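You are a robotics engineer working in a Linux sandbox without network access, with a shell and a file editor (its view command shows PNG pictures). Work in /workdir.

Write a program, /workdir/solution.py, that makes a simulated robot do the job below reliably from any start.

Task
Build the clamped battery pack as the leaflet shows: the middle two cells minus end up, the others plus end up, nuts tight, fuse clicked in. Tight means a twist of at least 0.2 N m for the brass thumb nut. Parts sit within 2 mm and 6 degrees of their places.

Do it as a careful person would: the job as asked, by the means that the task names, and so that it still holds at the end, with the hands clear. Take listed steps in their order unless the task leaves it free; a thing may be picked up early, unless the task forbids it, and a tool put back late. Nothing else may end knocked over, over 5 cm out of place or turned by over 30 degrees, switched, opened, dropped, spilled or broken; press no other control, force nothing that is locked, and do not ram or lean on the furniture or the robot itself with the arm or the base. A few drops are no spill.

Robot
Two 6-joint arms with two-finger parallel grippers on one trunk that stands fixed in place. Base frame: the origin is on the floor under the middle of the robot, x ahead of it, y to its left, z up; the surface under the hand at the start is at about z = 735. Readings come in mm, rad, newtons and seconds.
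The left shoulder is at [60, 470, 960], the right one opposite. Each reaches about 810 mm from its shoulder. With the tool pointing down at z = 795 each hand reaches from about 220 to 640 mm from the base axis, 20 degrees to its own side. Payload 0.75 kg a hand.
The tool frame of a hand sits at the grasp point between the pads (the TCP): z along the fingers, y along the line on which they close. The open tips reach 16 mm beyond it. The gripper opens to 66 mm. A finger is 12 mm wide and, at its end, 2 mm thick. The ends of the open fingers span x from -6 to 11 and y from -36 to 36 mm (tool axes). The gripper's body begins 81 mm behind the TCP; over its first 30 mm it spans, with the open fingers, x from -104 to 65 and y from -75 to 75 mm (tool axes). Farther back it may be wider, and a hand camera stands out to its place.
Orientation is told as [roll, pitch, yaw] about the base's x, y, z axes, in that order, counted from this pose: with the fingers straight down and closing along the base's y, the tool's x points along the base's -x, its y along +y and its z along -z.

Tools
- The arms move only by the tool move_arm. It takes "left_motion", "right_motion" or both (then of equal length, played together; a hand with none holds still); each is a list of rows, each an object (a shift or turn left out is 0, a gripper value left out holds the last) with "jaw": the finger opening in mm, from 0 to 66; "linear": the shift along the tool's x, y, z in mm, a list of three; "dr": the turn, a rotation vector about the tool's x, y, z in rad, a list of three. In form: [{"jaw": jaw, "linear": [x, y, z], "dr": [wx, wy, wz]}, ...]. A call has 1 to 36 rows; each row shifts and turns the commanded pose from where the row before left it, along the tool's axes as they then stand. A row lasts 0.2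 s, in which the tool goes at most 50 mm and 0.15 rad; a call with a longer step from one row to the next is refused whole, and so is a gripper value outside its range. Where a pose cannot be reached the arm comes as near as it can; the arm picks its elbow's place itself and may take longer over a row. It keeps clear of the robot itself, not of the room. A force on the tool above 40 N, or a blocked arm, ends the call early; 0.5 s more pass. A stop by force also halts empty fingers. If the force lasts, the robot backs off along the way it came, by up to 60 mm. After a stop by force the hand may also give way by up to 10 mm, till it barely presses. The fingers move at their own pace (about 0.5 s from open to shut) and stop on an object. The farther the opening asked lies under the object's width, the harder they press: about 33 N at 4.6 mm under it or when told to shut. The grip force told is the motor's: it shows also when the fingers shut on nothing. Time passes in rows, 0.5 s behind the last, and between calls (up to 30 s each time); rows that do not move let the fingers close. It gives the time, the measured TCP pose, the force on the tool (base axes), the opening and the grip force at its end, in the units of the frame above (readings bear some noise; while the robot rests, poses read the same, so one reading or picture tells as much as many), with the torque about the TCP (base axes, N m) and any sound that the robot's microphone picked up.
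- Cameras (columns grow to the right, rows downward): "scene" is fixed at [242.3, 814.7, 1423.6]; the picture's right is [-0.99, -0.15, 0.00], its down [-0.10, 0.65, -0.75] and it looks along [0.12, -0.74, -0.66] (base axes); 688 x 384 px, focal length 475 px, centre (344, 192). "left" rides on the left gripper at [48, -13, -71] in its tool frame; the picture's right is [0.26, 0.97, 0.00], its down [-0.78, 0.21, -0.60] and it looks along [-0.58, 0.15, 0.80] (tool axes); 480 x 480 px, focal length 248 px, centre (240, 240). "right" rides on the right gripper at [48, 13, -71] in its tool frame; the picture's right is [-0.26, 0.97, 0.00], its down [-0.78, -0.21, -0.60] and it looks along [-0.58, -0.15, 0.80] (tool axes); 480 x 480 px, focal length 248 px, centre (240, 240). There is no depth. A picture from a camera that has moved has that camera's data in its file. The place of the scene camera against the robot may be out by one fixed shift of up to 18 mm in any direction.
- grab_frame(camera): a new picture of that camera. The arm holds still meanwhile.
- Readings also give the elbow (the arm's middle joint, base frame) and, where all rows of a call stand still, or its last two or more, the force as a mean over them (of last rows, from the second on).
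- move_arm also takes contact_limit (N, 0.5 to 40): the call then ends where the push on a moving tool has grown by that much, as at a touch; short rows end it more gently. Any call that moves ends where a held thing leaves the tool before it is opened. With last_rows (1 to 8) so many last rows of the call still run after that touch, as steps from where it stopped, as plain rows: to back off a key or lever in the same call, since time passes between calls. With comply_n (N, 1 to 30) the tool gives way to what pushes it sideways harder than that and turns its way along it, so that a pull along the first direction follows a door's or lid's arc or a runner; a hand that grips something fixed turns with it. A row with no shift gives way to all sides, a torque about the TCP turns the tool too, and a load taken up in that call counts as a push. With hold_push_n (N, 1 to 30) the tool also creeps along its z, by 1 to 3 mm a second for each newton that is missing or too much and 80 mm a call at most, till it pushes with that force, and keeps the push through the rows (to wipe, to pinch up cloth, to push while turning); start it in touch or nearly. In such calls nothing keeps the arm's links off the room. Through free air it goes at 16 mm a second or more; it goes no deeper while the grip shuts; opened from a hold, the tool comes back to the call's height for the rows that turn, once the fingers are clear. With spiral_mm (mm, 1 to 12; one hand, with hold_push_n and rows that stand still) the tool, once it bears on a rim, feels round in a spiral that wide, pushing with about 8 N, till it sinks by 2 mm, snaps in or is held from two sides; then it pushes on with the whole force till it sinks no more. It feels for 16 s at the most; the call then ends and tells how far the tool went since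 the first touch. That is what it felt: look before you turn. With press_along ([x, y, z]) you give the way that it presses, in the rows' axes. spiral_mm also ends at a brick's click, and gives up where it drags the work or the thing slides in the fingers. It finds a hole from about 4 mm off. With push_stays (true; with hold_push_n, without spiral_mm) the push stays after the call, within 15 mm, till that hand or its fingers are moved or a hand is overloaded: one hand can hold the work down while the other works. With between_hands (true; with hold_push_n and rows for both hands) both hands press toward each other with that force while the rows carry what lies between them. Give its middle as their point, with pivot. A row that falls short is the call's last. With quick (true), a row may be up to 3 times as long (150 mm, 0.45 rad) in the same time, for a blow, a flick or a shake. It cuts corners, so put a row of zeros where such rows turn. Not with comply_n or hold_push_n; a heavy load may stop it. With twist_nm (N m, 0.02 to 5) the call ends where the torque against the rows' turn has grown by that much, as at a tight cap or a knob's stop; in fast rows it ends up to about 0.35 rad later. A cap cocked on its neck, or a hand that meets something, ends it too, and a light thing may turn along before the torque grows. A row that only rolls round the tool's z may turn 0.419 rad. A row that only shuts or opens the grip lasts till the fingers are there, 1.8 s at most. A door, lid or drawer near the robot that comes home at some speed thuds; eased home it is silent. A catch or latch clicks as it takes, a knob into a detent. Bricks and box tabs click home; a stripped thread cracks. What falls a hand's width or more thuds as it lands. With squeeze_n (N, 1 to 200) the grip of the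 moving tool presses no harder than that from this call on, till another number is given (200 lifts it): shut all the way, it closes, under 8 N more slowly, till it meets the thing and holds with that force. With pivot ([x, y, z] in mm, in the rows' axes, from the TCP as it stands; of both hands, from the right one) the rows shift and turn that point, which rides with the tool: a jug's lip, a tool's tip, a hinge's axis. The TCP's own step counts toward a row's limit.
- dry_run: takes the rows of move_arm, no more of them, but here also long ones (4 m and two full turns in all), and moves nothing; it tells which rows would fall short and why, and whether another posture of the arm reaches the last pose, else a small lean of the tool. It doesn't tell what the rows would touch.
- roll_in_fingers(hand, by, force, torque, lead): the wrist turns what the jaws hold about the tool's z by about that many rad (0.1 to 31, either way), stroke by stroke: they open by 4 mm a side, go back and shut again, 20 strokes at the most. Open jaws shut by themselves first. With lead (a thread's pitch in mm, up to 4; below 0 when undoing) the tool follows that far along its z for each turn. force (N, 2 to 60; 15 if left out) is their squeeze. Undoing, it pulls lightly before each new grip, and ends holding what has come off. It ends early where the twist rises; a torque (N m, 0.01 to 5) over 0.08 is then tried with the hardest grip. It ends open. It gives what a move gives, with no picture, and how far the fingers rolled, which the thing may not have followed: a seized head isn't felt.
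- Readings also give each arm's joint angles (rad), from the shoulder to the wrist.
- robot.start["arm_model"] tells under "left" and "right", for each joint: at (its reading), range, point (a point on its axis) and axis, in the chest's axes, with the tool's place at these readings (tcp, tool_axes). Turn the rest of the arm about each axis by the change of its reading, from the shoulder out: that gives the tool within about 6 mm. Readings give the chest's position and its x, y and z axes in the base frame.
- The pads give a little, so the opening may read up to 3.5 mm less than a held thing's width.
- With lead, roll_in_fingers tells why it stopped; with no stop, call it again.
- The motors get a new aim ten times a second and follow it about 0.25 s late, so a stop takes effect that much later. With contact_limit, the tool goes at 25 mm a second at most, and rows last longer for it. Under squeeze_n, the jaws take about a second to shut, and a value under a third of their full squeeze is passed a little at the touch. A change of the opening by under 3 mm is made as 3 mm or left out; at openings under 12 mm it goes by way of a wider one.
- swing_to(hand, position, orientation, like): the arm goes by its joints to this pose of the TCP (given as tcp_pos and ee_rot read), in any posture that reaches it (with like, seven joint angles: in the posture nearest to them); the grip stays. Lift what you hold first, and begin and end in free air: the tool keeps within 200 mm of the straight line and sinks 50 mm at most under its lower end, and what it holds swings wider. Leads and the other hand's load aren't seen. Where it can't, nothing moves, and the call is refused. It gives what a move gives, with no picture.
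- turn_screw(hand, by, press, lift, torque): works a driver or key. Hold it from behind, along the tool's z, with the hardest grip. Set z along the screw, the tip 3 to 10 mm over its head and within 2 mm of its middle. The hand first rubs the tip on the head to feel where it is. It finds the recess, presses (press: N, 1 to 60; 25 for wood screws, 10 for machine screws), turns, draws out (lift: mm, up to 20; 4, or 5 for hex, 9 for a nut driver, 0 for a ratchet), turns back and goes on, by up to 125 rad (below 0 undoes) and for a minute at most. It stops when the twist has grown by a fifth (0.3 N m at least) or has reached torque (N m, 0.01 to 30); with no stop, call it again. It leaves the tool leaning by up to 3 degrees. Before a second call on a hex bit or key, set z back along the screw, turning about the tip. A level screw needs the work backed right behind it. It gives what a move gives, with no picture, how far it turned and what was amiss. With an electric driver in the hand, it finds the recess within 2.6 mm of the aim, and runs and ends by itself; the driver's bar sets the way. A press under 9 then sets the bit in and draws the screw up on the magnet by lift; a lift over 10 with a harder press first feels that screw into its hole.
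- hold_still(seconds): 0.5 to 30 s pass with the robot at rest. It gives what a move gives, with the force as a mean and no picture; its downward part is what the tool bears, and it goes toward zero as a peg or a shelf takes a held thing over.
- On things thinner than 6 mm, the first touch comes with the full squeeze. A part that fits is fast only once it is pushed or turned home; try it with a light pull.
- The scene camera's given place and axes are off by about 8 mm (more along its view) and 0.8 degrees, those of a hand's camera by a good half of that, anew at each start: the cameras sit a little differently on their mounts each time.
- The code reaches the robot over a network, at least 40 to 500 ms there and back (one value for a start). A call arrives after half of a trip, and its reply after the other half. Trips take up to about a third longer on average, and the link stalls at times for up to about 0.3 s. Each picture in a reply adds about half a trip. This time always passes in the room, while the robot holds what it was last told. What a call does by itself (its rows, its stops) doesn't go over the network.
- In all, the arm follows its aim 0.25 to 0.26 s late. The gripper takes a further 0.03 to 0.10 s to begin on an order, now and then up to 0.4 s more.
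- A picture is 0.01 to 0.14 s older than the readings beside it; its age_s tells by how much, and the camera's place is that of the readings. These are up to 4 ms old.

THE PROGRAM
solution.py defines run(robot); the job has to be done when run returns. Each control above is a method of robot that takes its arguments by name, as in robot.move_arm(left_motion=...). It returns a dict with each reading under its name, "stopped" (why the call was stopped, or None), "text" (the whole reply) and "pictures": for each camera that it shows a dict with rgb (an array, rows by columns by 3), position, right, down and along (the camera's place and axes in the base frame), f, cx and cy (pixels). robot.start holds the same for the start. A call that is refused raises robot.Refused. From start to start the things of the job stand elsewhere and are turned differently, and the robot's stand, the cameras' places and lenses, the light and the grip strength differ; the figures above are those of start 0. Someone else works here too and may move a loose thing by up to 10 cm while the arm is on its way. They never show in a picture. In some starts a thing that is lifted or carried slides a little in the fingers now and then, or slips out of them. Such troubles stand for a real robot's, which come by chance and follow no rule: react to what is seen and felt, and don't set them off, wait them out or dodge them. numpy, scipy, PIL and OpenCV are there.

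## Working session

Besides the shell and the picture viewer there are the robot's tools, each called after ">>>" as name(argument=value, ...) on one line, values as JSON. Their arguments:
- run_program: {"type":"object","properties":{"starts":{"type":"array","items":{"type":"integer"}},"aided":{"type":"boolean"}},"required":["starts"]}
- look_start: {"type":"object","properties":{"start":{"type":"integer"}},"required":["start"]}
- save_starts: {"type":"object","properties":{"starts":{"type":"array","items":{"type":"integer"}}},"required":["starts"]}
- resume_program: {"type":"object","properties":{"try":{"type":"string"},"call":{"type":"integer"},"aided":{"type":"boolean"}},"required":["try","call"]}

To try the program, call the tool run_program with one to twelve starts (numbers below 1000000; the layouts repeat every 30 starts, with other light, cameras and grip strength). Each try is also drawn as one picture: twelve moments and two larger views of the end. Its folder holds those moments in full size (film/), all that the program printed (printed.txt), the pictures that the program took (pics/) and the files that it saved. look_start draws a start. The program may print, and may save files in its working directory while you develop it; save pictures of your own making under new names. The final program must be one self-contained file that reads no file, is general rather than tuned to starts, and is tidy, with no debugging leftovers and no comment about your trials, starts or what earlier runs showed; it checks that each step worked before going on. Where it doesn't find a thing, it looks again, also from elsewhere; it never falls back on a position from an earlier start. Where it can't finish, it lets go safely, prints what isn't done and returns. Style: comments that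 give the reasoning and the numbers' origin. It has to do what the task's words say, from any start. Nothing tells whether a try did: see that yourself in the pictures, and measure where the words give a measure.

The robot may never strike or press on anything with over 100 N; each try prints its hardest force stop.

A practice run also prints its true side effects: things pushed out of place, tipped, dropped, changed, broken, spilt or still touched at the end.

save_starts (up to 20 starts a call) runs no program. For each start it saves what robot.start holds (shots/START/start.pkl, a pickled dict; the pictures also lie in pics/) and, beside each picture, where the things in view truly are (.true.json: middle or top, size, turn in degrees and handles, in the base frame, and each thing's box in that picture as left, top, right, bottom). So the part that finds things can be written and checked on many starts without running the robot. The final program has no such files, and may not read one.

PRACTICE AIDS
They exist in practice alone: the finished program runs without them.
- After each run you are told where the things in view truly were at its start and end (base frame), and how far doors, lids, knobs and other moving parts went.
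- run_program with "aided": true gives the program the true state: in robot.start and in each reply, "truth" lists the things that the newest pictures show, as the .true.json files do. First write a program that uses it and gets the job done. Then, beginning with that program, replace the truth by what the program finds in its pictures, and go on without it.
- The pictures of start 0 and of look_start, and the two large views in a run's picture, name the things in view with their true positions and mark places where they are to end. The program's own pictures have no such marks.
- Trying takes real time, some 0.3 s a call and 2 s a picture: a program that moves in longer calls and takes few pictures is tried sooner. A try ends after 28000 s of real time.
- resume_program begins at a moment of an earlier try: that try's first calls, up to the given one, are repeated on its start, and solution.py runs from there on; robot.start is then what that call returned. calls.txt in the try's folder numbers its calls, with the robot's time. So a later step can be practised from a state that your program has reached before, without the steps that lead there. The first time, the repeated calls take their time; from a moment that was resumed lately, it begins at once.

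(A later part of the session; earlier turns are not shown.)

```bash
cd /workdir && cat src/d_vision.py
```

```text
# ---------------------------------------------------------------------------
# Vision.  A part is found by its colour and outline, then its edges are
# fitted to the picture to a fraction of a pixel.
# ---------------------------------------------------------------------------
SIGHT_RANGE = 470.0       # farther off, a pixel covers 2 mm and the small parts blur
MAP_PITCH = 2.0
MAP = np.stack(np.meshgrid(*(np.arange(*span, MAP_PITCH) for span in BENCH), indexing='ij'), -1)


class Fit:
    """A shape's pose in a camera's frame, and what the picture alone says about it."""

    def __init__(self, view, place, slope, misfit, share, shown):
        self.arm, self.joints, self.place = view.arm, view.joints, place
        self.share = share       # of the edges that should show, so many were found
        self.shown = shown       # of all edges that face the camera, so many are not hidden
        self.merit = share - np.abs(misfit).mean() / 2
        basis, self.root = np.linalg.qr(slope)
        self.offset = basis.T @ misfit

    def misfit(self, place):
        """Six numbers, in standard deviations, for how badly another pose would match the picture."""
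        return self.root @ unstep(inv(self.place) @ place) - self.offset

    @property
    def pose(self):
        return self.arm.camera_at(self.joints, self.arm.errors) @ self.place


def good(fit, share=0.8, shown=0.4):
    return fit is not None and fit.share > share and fit.shown > shown


def best_of(fits):
    return max((fit for fit in fits if fit), key=lambda fit: fit.merit, default=None)


class View:
    """One picture of a hand camera."""

    def __init__(self, picture, arm, hiding=(1, -1)):
        self.picture, self.rgb, self.focal = picture, picture['rgb'], picture['f']
        self.centre = np.array([picture['cx'], picture['cy']]) - 0.5
        self.arm, self.joints, self.jaw = arm, arm.joints, arm.jaw
        self.smooth = cv2.GaussianBlur(self.rgb.astype('f4'), (0, 0), 0.6)
        self.covered, self.colours, self.images = np.zeros(self.rgb.shape[:2], 'u1'), {}, {}
        for corners in finger_hulls(self.jaw) if arm.mount is not None else ():
            if np.sign(corners[:, 1].mean()) in hiding:
                self.cover(carry(inv(arm.mount), corners), 3)

    @property
    def camera(self):
        return self.arm.camera_at(self.joints, self.arm.errors)

    def cover(self, points, margin):
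        """Leave out what a convex thing with these corners (camera frame) covers."""
        cv2.fillConvexPoly(self.covered, self.hull(points), 1)
        cv2.polylines(self.covered, [self.hull(points)], True, 1, 2 * margin)

    def hull(self, points):
        return cv2.convexHull(np.clip(self.pixels(points), -3000, 3000).round().astype('i4'))

    def pixels(self, points):
        return points[..., :2] / np.maximum(points[..., 2:], 1) * self.focal + self.centre

    def shows(self, pixels):
        inside = ((pixels > 3) & (pixels < np.array(self.covered.shape[::-1]) - 4)).all(-1)
        column, row = np.moveaxis(np.where(inside[..., None], pixels + 0.5, 0).astype(int), -1, 0)
        return inside & (self.covered[row, column] == 0)

    def faces(self, point):
        seen = carry(inv(self.camera), point)
        return norm(seen) < SIGHT_RANGE and np.abs(seen[:2]).max() < seen[2] * 1.1

    def outline(self, shape, place, blockers=()):
        """The edge samples that should show: points, pixels, normals in the picture, and weights."""
        eye = inv(place)[:3, 3]
        points, tangents, weights = shape.samples(eye)
        seen = carry(place, points)
        pixels = self.pixels(seen)
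        keep = self.shows(pixels) & (seen[:, 2] > 10) & ~shape.hides(points, eye)
        for other, at in blockers:
            keep &= ~other.hides(carry(inv(at), seen), inv(at)[:3, 3], 0.3)
        along = unit(self.pixels(carry(place, points + 0.1 * tangents)) - pixels)
        return points[keep], pixels[keep], along[keep, ::-1] * (1, -1), weights[keep]

    def edge_images(self, shape):
        """The channels in which to look for a shape's edges, and the grain of those.

        The grain is the edge's direction at each pixel, as cosine and sine of twice its angle; it fades where there is none.
        """
        copper = shape in PLATES
        if copper not in self.images:
            # Brightness and two colour differences.  Copper has dark sides and reflections, so there the hue counts most.
            image = cv2.transform(self.smooth, np.array([[.33, .34, .33], [1, -1, 0], [.4, .4, -.8]], 'f4'))
            if copper:
                image = np.dstack([image[..., :2] / 2, 200 * image[..., 1] / (self.smooth[..., :2].sum(2) + 20)])
            blurred = cv2.GaussianBlur(image, (0, 0), 1.0)
            across, down = cv2.Sobel(blurred, -1, 1, 0) / 8, cv2.Sobel(blurred, -1, 0, 1) / 8
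            xx, yy, xy = (across ** 2).sum(2), (down ** 2).sum(2), (across * down).sum(2)
            self.images[copper] = image, np.dstack([xx - yy, 2 * xy]) * ((1 - self.covered) / (xx + yy + 6))[..., None]
        return self.images[copper]

    def seek_edges(self, shape, pixels, normals, reach):
        """Offset and contrast of the most likely edge within `reach` pixels along each normal."""
        offsets = np.arange(-2 * reach - 3, 2 * reach + 4) * 0.5
        profile = 0
        for aside in (-1, 0, 1):
            at = (pixels + normals[:, ::-1] * (aside, -aside))[:, None] + normals[:, None] * offsets[:, None]
            profile = profile + cv2.remap(self.edge_images(shape)[0], at.astype('f4'), None, cv2.INTER_CUBIC,
                                          borderMode=cv2.BORDER_REPLICATE) / 3
        rise, offsets = norm(profile[:, 2:] - profile[:, :-2], axis=2), offsets[2:-2]
        peak = (rise[:, 1:-1] >= rise[:, :-2]) & (rise[:, 1:-1] > rise[:, 2:])
        score = peak * np.sqrt(rise[:, 1:-1]) * np.exp(-0.7 * (offsets / reach) ** 2)
        rows, best = np.arange(len(pixels)), score.argmax(1)
        before, top, after = (rise[rows, best + k] for k in range(3))
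        found = score[rows, best] > 0
        return found * (offsets[best] + 0.25 * (before - after) / np.minimum(before - 2 * top + after, -1e-6)), found * top

    def fit(self, shape, guess, prior, blockers=(), reaches=(4, 3, 2, 2)):
        """Move a shape from a guess (camera frame) till its edges lie on the picture's.  None if too little shows."""
        place = guess
        for reach in reaches:
            points, pixels, normals, weights = self.outline(shape, place, blockers)
            if len(points) < 10:
                return None
            offsets, contrast = self.seek_edges(shape, pixels, normals, reach)
            goals = (pixels * normals).sum(1) + offsets
            for turn in range(4):
                seen = carry(place, points)
                misfit = goals - (self.pixels(seen) * normals).sum(1)
                slope = np.c_[normals, -(normals * seen[:, :2]).sum(1) / seen[:, 2]] * self.focal / seen[:, 2:]
                slope = slope @ place[:3, :3]
                # Faint edges and outliers count less.  Neighbours err alike, hence all of 0.8 px a sample.
                trust = np.sqrt(weights / (1 + 25 / (contrast ** 2 + 1e-9)) / (1 + (4 * misfit / reach) ** 2)) / 0.8
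                slope = np.c_[slope, np.cross(points, slope)] * trust[:, None]
                if turn < 3:
                    place = place @ step(np.linalg.solve(slope.T @ slope + prior, slope.T @ (misfit * trust)
                                                         - prior @ unstep(inv(guess) @ place)))
        found = weights @ ((np.abs(misfit) < 1) & (contrast > 4))
        whole = shape.samples(inv(place)[:3, 3])[2].sum()
        return Fit(self, place, slope, misfit * trust, found / weights.sum(), weights.sum() / whole)

    def match(self, shape, places, blockers=()):
        """For many nearby poses (camera frame): how well the picture's edges run along the shape's."""
        points, _, normals, weights = self.outline(shape, places[len(places) // 2], blockers)
        if len(points) < 10:
            return np.zeros(len(places))
        wanted = np.c_[normals[:, 0] ** 2 - normals[:, 1] ** 2, 2 * normals.prod(1)] * (weights / weights.sum())[:, None]
        return np.concatenate([(self.sample(self.edge_images(shape)[1], part, points) * wanted).sum((1, 2))
                               for part in np.array_split(places, len(places) // 4000 + 1)])

    def sample(self, image, places, points):
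        seen = points @ np.swapaxes(places[:, :3, :3], 1, 2) + places[:, None, :3, 3]
        return cv2.remap(image, self.pixels(seen).astype('f4'), None, cv2.INTER_LINEAR)

    def sight(self, shape, guess, span, sink=1.0, lean=0.005, blockers=()):
        """Fit a thing that rests within `span` mm of a pose (base frame).

        Its height and tilt are taken as known to `sink` mm and `lean` rad.
        """
        camera, middle = inv(self.camera), carry(guess, shape.middle)
        still = shape.ends == 0 and abs(guess[2, 2]) > 0.9
        across = np.linspace(-span, span, 13)
        turns = [0] if still else np.linspace(-1, 1, 7) * min(0.2, span / norm(shape.middle - shape.skin, axis=1).max())
        tries = grid(across, across, sink * np.array([-1.5, 0, 1.5] if sink > 3 else [0]), turns)
        places = camera @ pose(tries[:, :3] + middle, about(2, tries[:, 3])) @ pose(-middle) @ guess
        scores, fits = self.match(shape, places, [(other, camera @ at) for other, at in blockers]), []
        # From close by the steps span several pixels, and the best of them may put an edge on its neighbour.
        for _ in range(4 if norm(carry(camera, middle)) < 200 else 1):
            best = scores.argmax()
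            fits.append(self.refine(shape, self.camera @ places[best], spread((span, span, sink), (lean, lean, 0.1)),
                                    blockers, (6, 4, 3, 2, 2) if sink > 3 else (3, 2, 2)))
            if good(fits[-1], 0.93, 0):
                break
            scores[norm(tries[:, :2] - tries[best, :2], axis=1) < span / 5] = -1
        return best_of(fits)

    def refine(self, shape, guess, prior, blockers, reaches=(3, 2, 2)):
        """Fit a thing from a close guess.  The guess, its prior and the blockers are in the base frame."""
        camera, axes = inv(self.camera), np.kron(np.eye(2), guess[:3, :3])
        return self.fit(shape, camera @ guess, axes.T @ prior @ axes, [(other, camera @ at) for other, at in blockers], reaches)

    def sight_held(self, shape, grip, doubt, blockers=()):
        """Fit the thing in the fingers.

        Between flat pads it can only shift along x and z and turn about y; `doubt` gives by about how much.
        """
        # A finger hides some of it only where the thing or the camera stands out past that finger.
        across = np.append(carry(grip, shape.skin)[:, 1], self.arm.mount[1, 3])
        view = View(self.picture, self.arm, [side for side in (1, -1) if (side * across).max() > self.jaw / 2 + 2])
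        camera, pitches = inv(self.camera), (0.8, 0.8, 0.02)
        tries = grid(*(np.arange(-n, n + 1) * pitch for n, pitch in zip(3 * (np.array(doubt) // pitches), pitches)))
        places = camera @ self.arm.hand_at(self.joints) @ pose(np.insert(tries[:, :2], 1, 0, 1), about(1, tries[:, 2])) @ grip
        blockers = [(other, camera @ at) for other, at in blockers]
        # Where the picture leaves it open, the thing has most likely not moved.
        place = places[(view.match(shape, places, blockers) - 0.015 * norm(tries / doubt, axis=1)).argmax()]
        slope = jacobian(lambda six: unstep(grip @ step(six) @ inv(grip)), np.zeros(6))[1]
        skew = 0.06 if shape is FUSE else 0.008       # the fuse's ends are too narrow for the pads to square it
        return view.fit(shape, place, slope.T @ spread((doubt[0], 0.3, doubt[1] / 2), (skew, doubt[2] / 2, skew)) @ slope,
                        blockers, (3, 2, 2))

    def tint(self):
        """Log of red over green, of blue over green, and of brightness, each against the bench's wood."""
        red, green, blue = np.moveaxis(np.log(self.smooth + 4) - self.arm.wood, -1, 0)
        return red - green, blue - green, (red + green + blue) / 3

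    def colour(self, name):
        """1 where a pixel has this colour, -1 where not.  Limits lie between the parts' measured tints."""
        if not self.colours:
            red, blue, bright = self.tint
            glare = self.smooth[..., 0] > 246        # on copper and brass, red saturates first
            self.colours = {'wood': (np.abs(red) < 0.075) & (np.abs(blue) < 0.11) & (bright > -0.8),
                            'grey': (blue > 0.13) & (blue < 0.42) & (red < -0.03),
                            'white': (blue > 0.06) & (blue < 0.42) & (red < 0.03) & (bright > -0.35),
                            'purple': blue > 0.48,
                            'orange': (red > 0.13) & (blue < 0) | glare & (blue < 0.12),
                            'yellow': (blue < -0.2) & (red < 0.22) | glare & (red < 0)}
        return (2 * self.colours[name].astype('f4') - 1) * (1 - self.covered)

    def overhead(self, image, z):
        """An image of this picture laid on the MAP, as if all in it lay so high over the bench."""
        (left, front), size = MAP[0, 0], MAP.shape[1::-1]
        plane = inv(self.camera)[:3] @ [[0, MAP_PITCH, left], [MAP_PITCH, 0, front], [0, 0, TABLE + z], [0, 0, 1]]
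        lens = np.c_[np.eye(3, 2) * self.focal, [*self.centre, 1]]
        eye, along = self.camera[:3, 3], self.camera[:3, 2]
        x, y, z = MAP[:, :1, 0] - eye[0], MAP[:1, :, 1] - eye[1], TABLE - eye[2]
        near = (x ** 2 + z ** 2 < SIGHT_RANGE ** 2 - y ** 2) & (x * along[0] + z * along[2] > 30 - y * along[1])
        return cv2.warpPerspective(image, lens @ plane, size, flags=cv2.INTER_LINEAR | cv2.WARP_INVERSE_MAP) * near

    def bare(self):
        """Where on the MAP this picture shows bare bench: the colour of wood, and no edges near."""
        shade = cv2.GaussianBlur(self.tint[2], (0, 0), 1.0)
        rough = np.hypot(cv2.Sobel(shade, -1, 1, 0), cv2.Sobel(shade, -1, 0, 1)) / 8 > 0.035
        plain = (self.colour('wood') > 0) & ~rough
        return self.overhead(cv2.erode(plain.astype('f4'), np.ones((5, 5))), 0) > 0.9

    def clear_of(self, things):
        """1 where the picture shows none of these things, else 0."""
        clear = np.ones(self.covered.shape, 'u1')
        for thing in things:
            for corners in thing.shape.hulls:
                seen = carry(inv(self.camera) @ thing.pose, corners)
                if seen[:, 2].min() > 10:
                    cv2.fillConvexPoly(clear, self.hull(seen), 0)
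        return clear

    def candidates(self, stance, known):
        """Poses on the bench where a stance's pattern of colour shows, the best first."""
        clear = self.clear_of(known)
        layers = [(self.overhead(self.colour(name) * clear, z), points, weight)
                  for name, z, points, weight in stance.pattern]
        scores, yaws = np.zeros((2, *MAP.shape[:2]))
        for yaw in [0] if stance.round else np.arange(0, math.pi, (5 if stance.shape in SLABS else 10) * DEG):
            score = 0
            for layer, points, weight in layers:
                cells = np.round(points @ rot(Z * yaw)[:2, :2].T / MAP_PITCH).astype(int)
                half = np.abs(cells).max()
                padded, (rows, columns) = np.pad(layer, half), layer.shape
                score = score + sum(padded[i:i + rows, j:j + columns] for i, j in cells + half) * (weight / len(cells))
            yaws[score > scores] = yaw
            scores = np.maximum(score, scores)
        found = []
        while len(found) < 8 and scores.max() > 0.4:
            best = np.unravel_index(scores.argmax(), scores.shape)
            found.append(flat(*MAP[best], TABLE, yaws[best]))
            scores[norm(MAP - MAP[best], axis=2) < (40 if stance.shape in SLABS else 14)] = 0
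        return found

    def polarity(self, at, blockers):
        """Above 0 where a cell at this pose has its black band at the minus end, below 0 where at the other."""
        place = inv(self.camera) @ at
        eye = inv(place)[:3, 3]
        facing = math.atan2(eye[1], eye[0]) + np.linspace(-0.8, 0.8, 9)
        votes = 0
        for z, way in ((4.5, -1), (60.5, 1)):
            points = np.c_[9 * np.cos(facing), 9 * np.sin(facing), np.full(9, z)]
            seen = carry(place, points)
            keep = self.shows(self.pixels(seen))
            for other, where in blockers:
                keep &= ~other.hides(carry(inv(where) @ at, points), inv(where)[:3] @ self.camera[:, 3], 1)
            wide = min(4, 6 * self.focal * norm(eye[:2]) / norm(seen[4]) ** 2)       # the band, in pixels
            votes += way * wide * keep @ self.sample(self.colour('purple'), place[None], points)[0] / 9
        return votes

    def likeness(self, stance, at):
        """How well the picture shows a stance's pattern at this pose: 1 is perfect."""
        place = (inv(self.camera) @ at)[None]
        return sum(weight * self.sample(self.colour(name), place, np.insert(points, 2, z, axis=1)).mean()
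                   for name, z, points, weight in stance.pattern)


def find_mount(views, sign):
    """The camera's pose in the hand frame, from the fingers at several openings."""
    along, right = unit(np.array([-0.578, 0.152 * sign, 0.802])), np.array([0.256 * sign, 0.967, 0])   # from the task
    right = unit(right - along * (along @ right))
    told = inv(pose((48, -13 * sign, -71), np.c_[right, np.cross(along, right), along])) @ TCP_TO_HAND
    hand = told
    for span in (17, 2):
        places = hand @ pose(grid(*[np.linspace(-span, span, 21)] * 3))
        hand = places[sum(view.match(finger_edges(view.jaw), places) for view in views).argmax()]
    fits = [view.fit(finger_edges(view.jaw), hand, spread(5, 0.05)) for view in views]
    if min(fit.share if fit else 0 for fit in fits) < 0.5:
        raise Trouble('the fingers do not show clearly')
    # The mount's turn is told to about a third of a degree, its place only to several mm.
    misfit = lambda six: np.concatenate([unstep(inv(told) @ hand @ step(six)) / np.repeat([6, 0.006], 3)]
                                        + [fit.misfit(hand @ step(six)) for fit in fits])
    off, slope = jacobian(misfit, np.zeros(6))
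    return inv(hand @ step(-np.linalg.lstsq(slope, off, rcond=None)[0]))


def find_wood(views):
    """The bench's colour in one camera: most of what it sees of the middle of the bench is bare wood."""
    samples = []
    for view in views:
        seen = carry(inv(view.camera), grid(np.arange(280, 620, 10), np.arange(0, 350, 10), [TABLE]))
        column, row = view.pixels(seen)[view.shows(view.pixels(seen)) & (seen[:, 2] > 10)].round().astype(int).T
        samples.append(view.smooth[row, column])
    return np.median(np.log(np.vstack(samples) + 4), 0)


def calibrate(arms, stays):
    """Fit the arms' errors to all sightings.

    A stay is a thing with the fits made while it stood untouched.  It stands
    level at a known height, so only its place and turn on the bench are free.
    """
    fits = [fit for stay in stays for fit in stay.fits]
    owner = np.array([k for k, stay in enumerate(stays) for _ in stay.fits])
    camera = np.array([arms.index(fit.arm) for fit in fits])
    joints, roots, offsets, undo = (np.array(list(map(get, fits))) for get in (
        lambda f: f.joints, lambda f: f.root, lambda f: f.offset, lambda f: inv(f.place)))

    def misfits(error, move):
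        cameras = np.zeros((len(fits), 4, 4))
        for k, arm in enumerate(arms):
            cameras[camera == k] = arm.camera_at(joints[camera == k], arm.errors + error)
        poses = np.array([stay.pose for stay in stays])
        poses = pose(poses[:, :3, 3] + (*move[:2], 0), rot(Z * move[2]) @ poses[:, :3, :3])
        return (roots @ unstep(undo @ inv(cameras) @ poses[owner])[..., None])[..., 0] - offsets

    count = len(ERROR_SPREAD)
    for _ in range(5):
        off, slope = jacobian(lambda v: misfits(v[:count], v[count:]).ravel(), np.zeros(count + 3))
        off, slope = off.reshape(-1, 6), slope.reshape(len(fits), 6, -1)
        badness = (off ** 2).sum(1)
        trust = 1 / np.sqrt(1 + badness / max(12, 2 * np.median(badness)))      # a wrong match must not count
        full = np.zeros((len(fits), 6, 2 * count + 3 * len(stays)))
        for row, part, k, j in zip(full, slope, camera, owner):
            row[:, k * count:(k + 1) * count], row[:, 2 * count + 3 * j:][:, :3] = part[:, :count], part[:, count:]
        full = (full * trust[:, None, None]).reshape(6 * len(fits), -1)
        hold = np.r_[ERROR_SPREAD, ERROR_SPREAD, np.tile([50, 50, 0.1], len(stays))] ** -2.0
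        known = np.r_[arms[0].errors, arms[1].errors, np.zeros(3 * len(stays))]
        change = -np.linalg.solve(full.T @ full + np.diag(hold), full.T @ (off * trust[:, None]).ravel() + hold * known)
        for k, arm in enumerate(arms):
            arm.errors = arm.errors + change[k * count:(k + 1) * count]
        for stay, (x, y, yaw) in zip(stays, change[2 * count:].reshape(-1, 3)):
            stay.pose = pose(stay.pose[:3, 3] + (x, y, 0), rot(Z * yaw) @ stay.pose[:3, :3])
    return badness
```

```bash
cd /workdir && cat src/c_shapes.py
```

```text
# ---------------------------------------------------------------------------
# Shapes.  Sizes were measured in close pictures of the parts.  In a part's own
# frame z counts from its underside and +x points to the pack's plus end.
# ---------------------------------------------------------------------------
class Shape:
    """Edges to look for, and the solids that the part is made of."""

    def __init__(self, name, ends=2, crease=1.0):
        self.name = name
        self.crease = crease               # how much an edge counts where both of its faces show
        self.ends = ends                   # 1: its two ends differ, 2: they are alike, 0: it is round
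        self.edges = np.zeros((0, 13))     # point, tangent, normals of the two faces that meet, weight
        self.boxes, self.posts = [], []

    def add(self, points, tangent, face, other_face, weight):
        columns = [np.broadcast_to(c, points.shape) for c in (points, tangent, face, other_face)]
        self.edges = np.vstack([self.edges, np.c_[np.hstack(columns), np.full(len(points), weight)]])
        return self

    def line(self, start, end, face=Z, other_face=Z, weight=1.0, gap=2.5):
        way = np.subtract(end, start)
        shares = np.linspace(0, 1, max(2, int(norm(way) / gap)) + 2)[1:-1, None]
        return self.add(start + shares * way, unit(way), face, other_face, weight)

    def rectangle(self, x, y, half_x, half_y, z, weight=1.0, gap=1.5):
        corners = [(x + i * half_x, y + j * half_y, z) for i, j in ((1, 1), (-1, 1), (-1, -1), (1, -1))]
        for k in range(4):
            self.line(corners[k - 1], corners[k], weight=weight, gap=gap)
        return self

    def ring(self, x, y, radius, z, weight=1.0, face=Z, wall=False):
        """A circle on a face, on a wall (with no face), or where the two meet."""
        out = about(2, np.linspace(0, 2 * math.pi, max(12, int(2.5 * radius)), endpoint=False))[..., 0]
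        face = out if face is None else face
        return self.add(out * radius + (x, y, z), np.cross(Z, out), face, out if wall else face, weight)

    def box(self, half_x, half_y, low, high, corner=0.0, foot=0.3, gap=2.5, x=0.0):
        """A block.  Its foot counts little by default, as it lies in the block's own shadow."""
        for out, along, depth, length in ((X, Y, half_x, half_y), (Y, X, half_y, half_x)):
            for side in (out, -out):
                middle, reach = X * x + side * depth, along * (length - corner)
                self.line(middle - reach + Z * high, middle + reach + Z * high, side, Z, 1.0, gap)
                self.line(middle - reach + Z * low, middle + reach + Z * low, side, -Z, foot, gap)
        for i, j in ((1, 1), (-1, 1), (-1, -1), (1, -1)) if not corner else ():
            upright = np.array([x + i * half_x, j * half_y, 0])
            self.line(upright + Z * low, upright + Z * high, i * X, j * Y, 0.7, gap)
        return self.solid((x - half_x, -half_y, low), (x + half_x, half_y, high))

    def solid(self, low, high):
        self.boxes.append(np.array([low, high], float))
        return self

    def post(self, x, y, radius, low, high, weight=1.0, foot=0.3, top=1.0):
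        self.posts.append((x, y, radius, low, high, weight))
        return self.ring(x, y, radius, high, top, Z, True).ring(x, y, radius, low, foot, -Z, True)

    def samples(self, eye):
        """Points, tangents and weights of the edges that face an eye, with the posts' silhouettes."""
        edges = self.edges.copy()
        sight = unit(eye - edges[:, :3])
        one, other = (sight * edges[:, 6:9]).sum(1) > 0.08, (sight * edges[:, 9:12]).sum(1) > 0.08
        edges[one & other, 12] *= self.crease
        parts = [edges[(one | other) & (edges[:, 12] > 0)]]
        for x, y, radius, low, high, weight in self.posts:
            away = eye[:2] - (x, y)
            half = math.acos(min(1, radius / norm(away)))
            for angle in math.atan2(away[1], away[0]) + np.array([half, -half]) if half > 0.3 else ():
                foot = np.array([x + radius * math.cos(angle), y + radius * math.sin(angle), 0])
                parts.append(Shape('').line(foot + Z * low, foot + Z * high, weight=weight).edges)
        edges = np.vstack(parts)
        broadside = norm(np.cross(edges[:, 3:6], unit(eye - edges[:, :3])), axis=1)     # seen end on, an edge says little
        return edges[:, :3], edges[:, 3:6], edges[:, 12] * broadside

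    def hides(self, points, eye, grow=-0.4):
        """Which points the solids, grown by so much, hide from the eye."""
        ray = eye - points
        ray[np.abs(ray) < 1e-6] = 1e-6
        hidden = np.zeros(len(points), bool)
        for low, high in self.boxes:
            a, b = (low - grow - points) / ray, (high + grow - points) / ray
            hidden |= np.maximum(np.minimum(a, b).max(1), 0) < np.minimum(np.maximum(a, b).min(1), 1)
        for x, y, radius, low, high, _ in self.posts:
            off, square = points[:, :2] - (x, y), (ray[:, :2] ** 2).sum(1)
            nearest = -(off * ray[:, :2]).sum(1) / square
            half = np.sqrt(np.maximum(nearest ** 2 - ((off ** 2).sum(1) - (radius + grow) ** 2) / square, 0))
            a, b = (low - grow - points[:, 2]) / ray[:, 2], (high + grow - points[:, 2]) / ray[:, 2]
            hidden |= (np.maximum(np.maximum(nearest - half, np.minimum(a, b)), 0)
                       < np.minimum(np.minimum(nearest + half, np.maximum(a, b)), 1))
        return hidden

    def skin(self):
        """Points about 3 mm apart on the solids, for working out clearances."""
        span = lambda low, high: np.linspace(low, high, int((high - low) / 3) + 2)
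        parts = []
        for low, high in self.boxes:
            points = grid(*map(span, low, high))
            parts.append(points[((points == low) | (points == high))[:, :2].any(1) | (points[:, 2] == high[2])])
        for x, y, radius, low, high, _ in self.posts:
            angle, z = grid(span(0, 2 * math.pi * radius)[1:] / radius, span(low, high)).T
            parts.append(np.c_[x + radius * np.cos(angle), y + radius * np.sin(angle), z])
        return np.vstack(parts)

    def hulls(self):
        """The corners of each solid."""
        return [grid(*box.T) for box in self.boxes] + [
            np.array([(x + i, y + j, z) for i, j in circle(radius) for z in (low, high)])
            for x, y, radius, low, high, _ in self.posts]

    def middle(self):
        return (self.skin.min(0) + self.skin.max(0)) / 2


ROD_X, ROD_TOP, NUT_WIDTH = 50.0, 102.0, 24.8
SLOTS = [(x, y) for x in (-24.0, 0.0, 24.0) for y in (-12.0, 12.0)]


def slab(name, half_y, top, ends, divider=None):
    """One of the four big parts: 124 long with round corners, and perhaps two plate pockets in a 2 mm ridge."""
    shape = Shape(name, ends).box(62, half_y, 0, top, corner=5)
    if divider:
        ridge = top + 2
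        shape.edges = shape.edges[(np.abs(shape.edges[:, 0]) > 42) | (shape.edges[:, 2] < 1)]
        for side in (1, -1):
            shape.line((-40, 28.1 * side, ridge), (40, 28.1 * side, ridge), Y * side, Z)
            shape.line((divider + 0.6 * side, -24, ridge), (divider + 0.6 * side, 24, ridge), weight=0.5)
            shape.solid((-41, 26.1 * side - 2, top), (41, 26.1 * side + 2, ridge))
            shape.solid((38.4 * side - 2.6, -28, top), (38.4 * side + 2.6, 28, ridge))
        shape.rectangle(0, 0, 35.7, 24.1, ridge, 0.3, 2.5)
    return shape


def bored(shape, top, rod_hole, cell_hole=None):
    for x in (-ROD_X, ROD_X):
        shape.ring(x, 0, rod_hole, top)
    for x, y in SLOTS if cell_hole else ():
        shape.ring(x, y, cell_hole, top)
    return shape


def labelled(shape, top):
    """The red plus label and the black minus label."""
    return shape.rectangle(51, -19, 8, 5, top).rectangle(-51, -19, 8, 5, top)


def with_rods(shape):
    for x in (-ROD_X, ROD_X):
        shape.post(x, 0, 2.9, 10, ROD_TOP - 1, weight=0.6, foot=0, top=0.5).ring(x, 0, 1.9, ROD_TOP, 0.5)      # chamfered
    return shape


BASE = with_rods(labelled(slab('base', 29, 10, 1, divider=-12), 10))
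BASE.edges[BASE.edges[:, 2] == 0, 2] = 2       # its sides end 2 mm over the bench
LOWER = bored(slab('lower frame', 28, 12, 2), 12, 4.1, 10)
UPPER = bored(slab('upper frame', 28, 7, 1, divider=12), 7, 3.5, 9.5)
TERMINAL = bored(labelled(slab('terminal plate', 28, 8, 1), 8), 8, 3.5)
TERMINAL.box(17, 7, 8, 19, foot=1, gap=1.5).rectangle(0, 0, 11.2, 2, 19, 0.5)      # the fuse holder and its slot
TERMINAL.post(24, 18.5, 4.3, 8, 15, top=0.3).post(-24, 18.5, 4.3, 8, 15, top=0.3)
NARROW = Shape('narrow plate', crease=0.15).box(10.5, 23, 0, 4, corner=2, foot=1, gap=1.5)
WIDE = Shape('wide plate', crease=0.15).box(22.5, 23, 0, 4, corner=2, foot=1, gap=1.5)
CELL = Shape('cell', 0).post(0, 0, 9, 0.8, 64.5, weight=0.6, foot=0.6, top=0)       # z points to its plus end
CELL.ring(0, 0, 7.35, 0.1, 2.0, -Z).ring(0, 0, 9, 9.3, 1.5, None)                   # the minus cap and the black band
CELL.ring(0, 0, 9, 63, 0.6, None).ring(0, 0, 7.95, 64.5, 2.0).ring(0, 0, 3.45, 65.2, 0.7)      # the plus cap
SLEEVE = Shape('sleeve', 0).post(0, 0, 8, 0, 46).ring(0, 0, 3.3, 46).ring(0, 0, 3.3, 0, face=-Z)
NUT = Shape('nut', 0).post(0, 0, 12.4, 5, 14, foot=0.6).ring(0, 0, 2.7, 14, 2.0)
NUT.post(0, 0, 7, 0, 5, weight=0.2, foot=0, top=0)
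FUSE = Shape('fuse').box(14.3, 4.35, 10, 30, foot=0.7, gap=1.5)
FUSE.box(4.1, 0.5, 0, 10, foot=1, gap=1.5, x=6).box(4.1, 0.5, 0, 10, foot=1, gap=1.5, x=-6)
RODS = with_rods(Shape('rods'))
SLABS, PLATES = (BASE, LOWER, UPPER, TERMINAL), (NARROW, WIDE)
COUNTS = {BASE: 1, LOWER: 1, UPPER: 1, TERMINAL: 1, WIDE: 2, NARROW: 2, CELL: 6, SLEEVE: 2, NUT: 2, FUSE: 1}


class Stance:
    """A way that a part can rest on the bench, and the pattern of colour that it then shows."""

    def __init__(self, shape, rests, pattern, usual=True):
        self.shape, self.rests = shape, rests      # its possible poses in the pattern's frame
        self.pattern = pattern                     # (colour, height, points, weight); weight below 0: not this colour
        self.usual = usual                         # False: only after a fall
        self.round = shape.ends == 0 and rests[0][2, 2] > 0.5


def oblong(colour, half_x, half_y, z):
    def rim(grow):
        corners = np.array([(1, 1), (-1, 1), (-1, -1), (1, -1), (1, 1)]) * (half_x + grow, half_y + grow)
        return np.vstack([np.linspace(a, b, 11)[1::2] for a, b in zip(corners, corners[1:])])
    return [(colour, z, rim(-2.5), 0.5), (colour, z, rim(3), -0.5)]


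def circle(radius):
    return about(2, np.linspace(0, 2 * math.pi, 12, endpoint=False))[:, :2, 0] * radius


def washer(colour, radius, z):
    return [(colour, z, circle(0.68 * radius), 0.5), (colour, z, circle(0.5), -0.25),
            (colour, z, circle(radius + 3), -0.25)]


def standing_cell(floor, in_block):
    """A bright cap over a purple side, with or without the block's grey round it."""
    return [('white', floor + 65, circle(4.5), 0.3), ('white', floor + 65, circle(9.5), -0.2),
            *(('purple', floor + z, np.zeros((1, 2)), 0.1) for z in (24, 32, 40)),
            ('grey', BLOCK_TOP, circle(14), 0.2 if in_block else -0.2)]


def lying(length, radius):
    """A thing on its side, its middle over the origin, pointing either way along x."""
    return [pose(Z * radius, rot(Z * turn) @ rot(Y * 90 * DEG) @ rot(Z * 90 * DEG)) @ pose(-Z * length / 2)
            for turn in (0, math.pi)]


EITHER_WAY = [pose(), flat(0, 0, 0, math.pi)]
END_OVER_END = pose(Z * 65, rot(X * math.pi))                # of a cell
LOOKALIKE = {BASE: EITHER_WAY[1], UPPER: EITHER_WAY[1], TERMINAL: EITHER_WAY[1], CELL: END_OVER_END,
             WIDE: flat(0, 0, 0, 90 * DEG)}
RACK, BLOCK_FLOOR, BLOCK_TOP, FUSE_STAND = 12, 4, 20, 6      # how high the rack, cell block and stand carry their parts
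WELL = Shape('cell block').solid((-21, -21, 0), (21, 21, BLOCK_TOP))
STAND = Shape('fuse stand').solid((-16, -7, -FUSE_STAND), (16, 7, 9))       # in the fuse's frame
STANCES = [
    Stance(UPPER, EITHER_WAY, oblong('orange', 62, 28, 7)),
    Stance(LOWER, [pose()], oblong('grey', 62, 28, 12)),
    Stance(BASE, EITHER_WAY, oblong('grey', 62, 29, 10)),
    Stance(TERMINAL, EITHER_WAY, oblong('grey', 62, 28, 8)),
    *(Stance(plate, [pose(Z * z)], oblong('orange', half, 23, z + 4))
      for plate, half in ((WIDE, 22.5), (NARROW, 10.5)) for z in (RACK, 0)),
    Stance(CELL, [pose(Z * BLOCK_FLOOR), pose(Z * BLOCK_FLOOR) @ END_OVER_END], standing_cell(BLOCK_FLOOR, True)),
    Stance(CELL, [pose(), END_OVER_END], standing_cell(0, False)),
    Stance(CELL, lying(65, 9)[:1], oblong('purple', 29, 9, 9), usual=False),
    Stance(SLEEVE, [pose()], washer('white', 8, 46)),
    Stance(SLEEVE, lying(46, 8)[:1], oblong('white', 23, 8, 8), usual=False),
    Stance(NUT, [pose()], washer('yellow', 12.4, 14)),
    Stance(FUSE, [pose(Z * FUSE_STAND)], oblong('yellow', 14.5, 4.5, FUSE_STAND + 30)),
    Stance(FUSE, lying(40, 4.5), oblong('yellow', 10, 14.5, 9)),
]


def finger_edges(jaw):
    """The fingers' edges that their own camera sees against the bench, in the hand frame."""
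    shape = Shape('fingers')
    for side in (1, -1):
        for start, end, weight, gap in (((4.8, 0, 0), (-4.9, 0, 0), 1, 1),
                                        ((-4.9, 0, 0), (-26.7, 6.05, -60.7), 1, 2),
                                        ((4.8, 2.03, 0), (12.7, 19.1, -39), 1, 1.5),
                                        ((-2, 2, -19.5), (-21, 7.4, -71.7), 0.5, 2)):
            shape.line(*(np.add(p, Y * jaw / 2) * (1, side, 1) for p in (start, end)), X, -Z, weight, gap)
    return shape


def finger_hulls(jaw):
    """Corners of the convex pieces of both fingers: tapered blade, knuckle and carriage."""
    pieces = [[(x, y, 0) for x in (-4.9, 4.8) for y in (0, 2)]
              + [(x, y, z) for x, z in ((16.1, -55.7), (-28.5, -65.7)) for y in (5, 26.5)],
              [(x, y, z) for x, z in ((16.1, -54.7), (26, -62), (26.5, -71), (20, -85), (-33.5, -85), (-33.5, -70),
                                      (-26.5, -60.7)) for y in (5, 27)]]
    return [(np.array(piece) + Y * jaw / 2) * (1, side, 1) for piece in pieces for side in (1, -1)]
```

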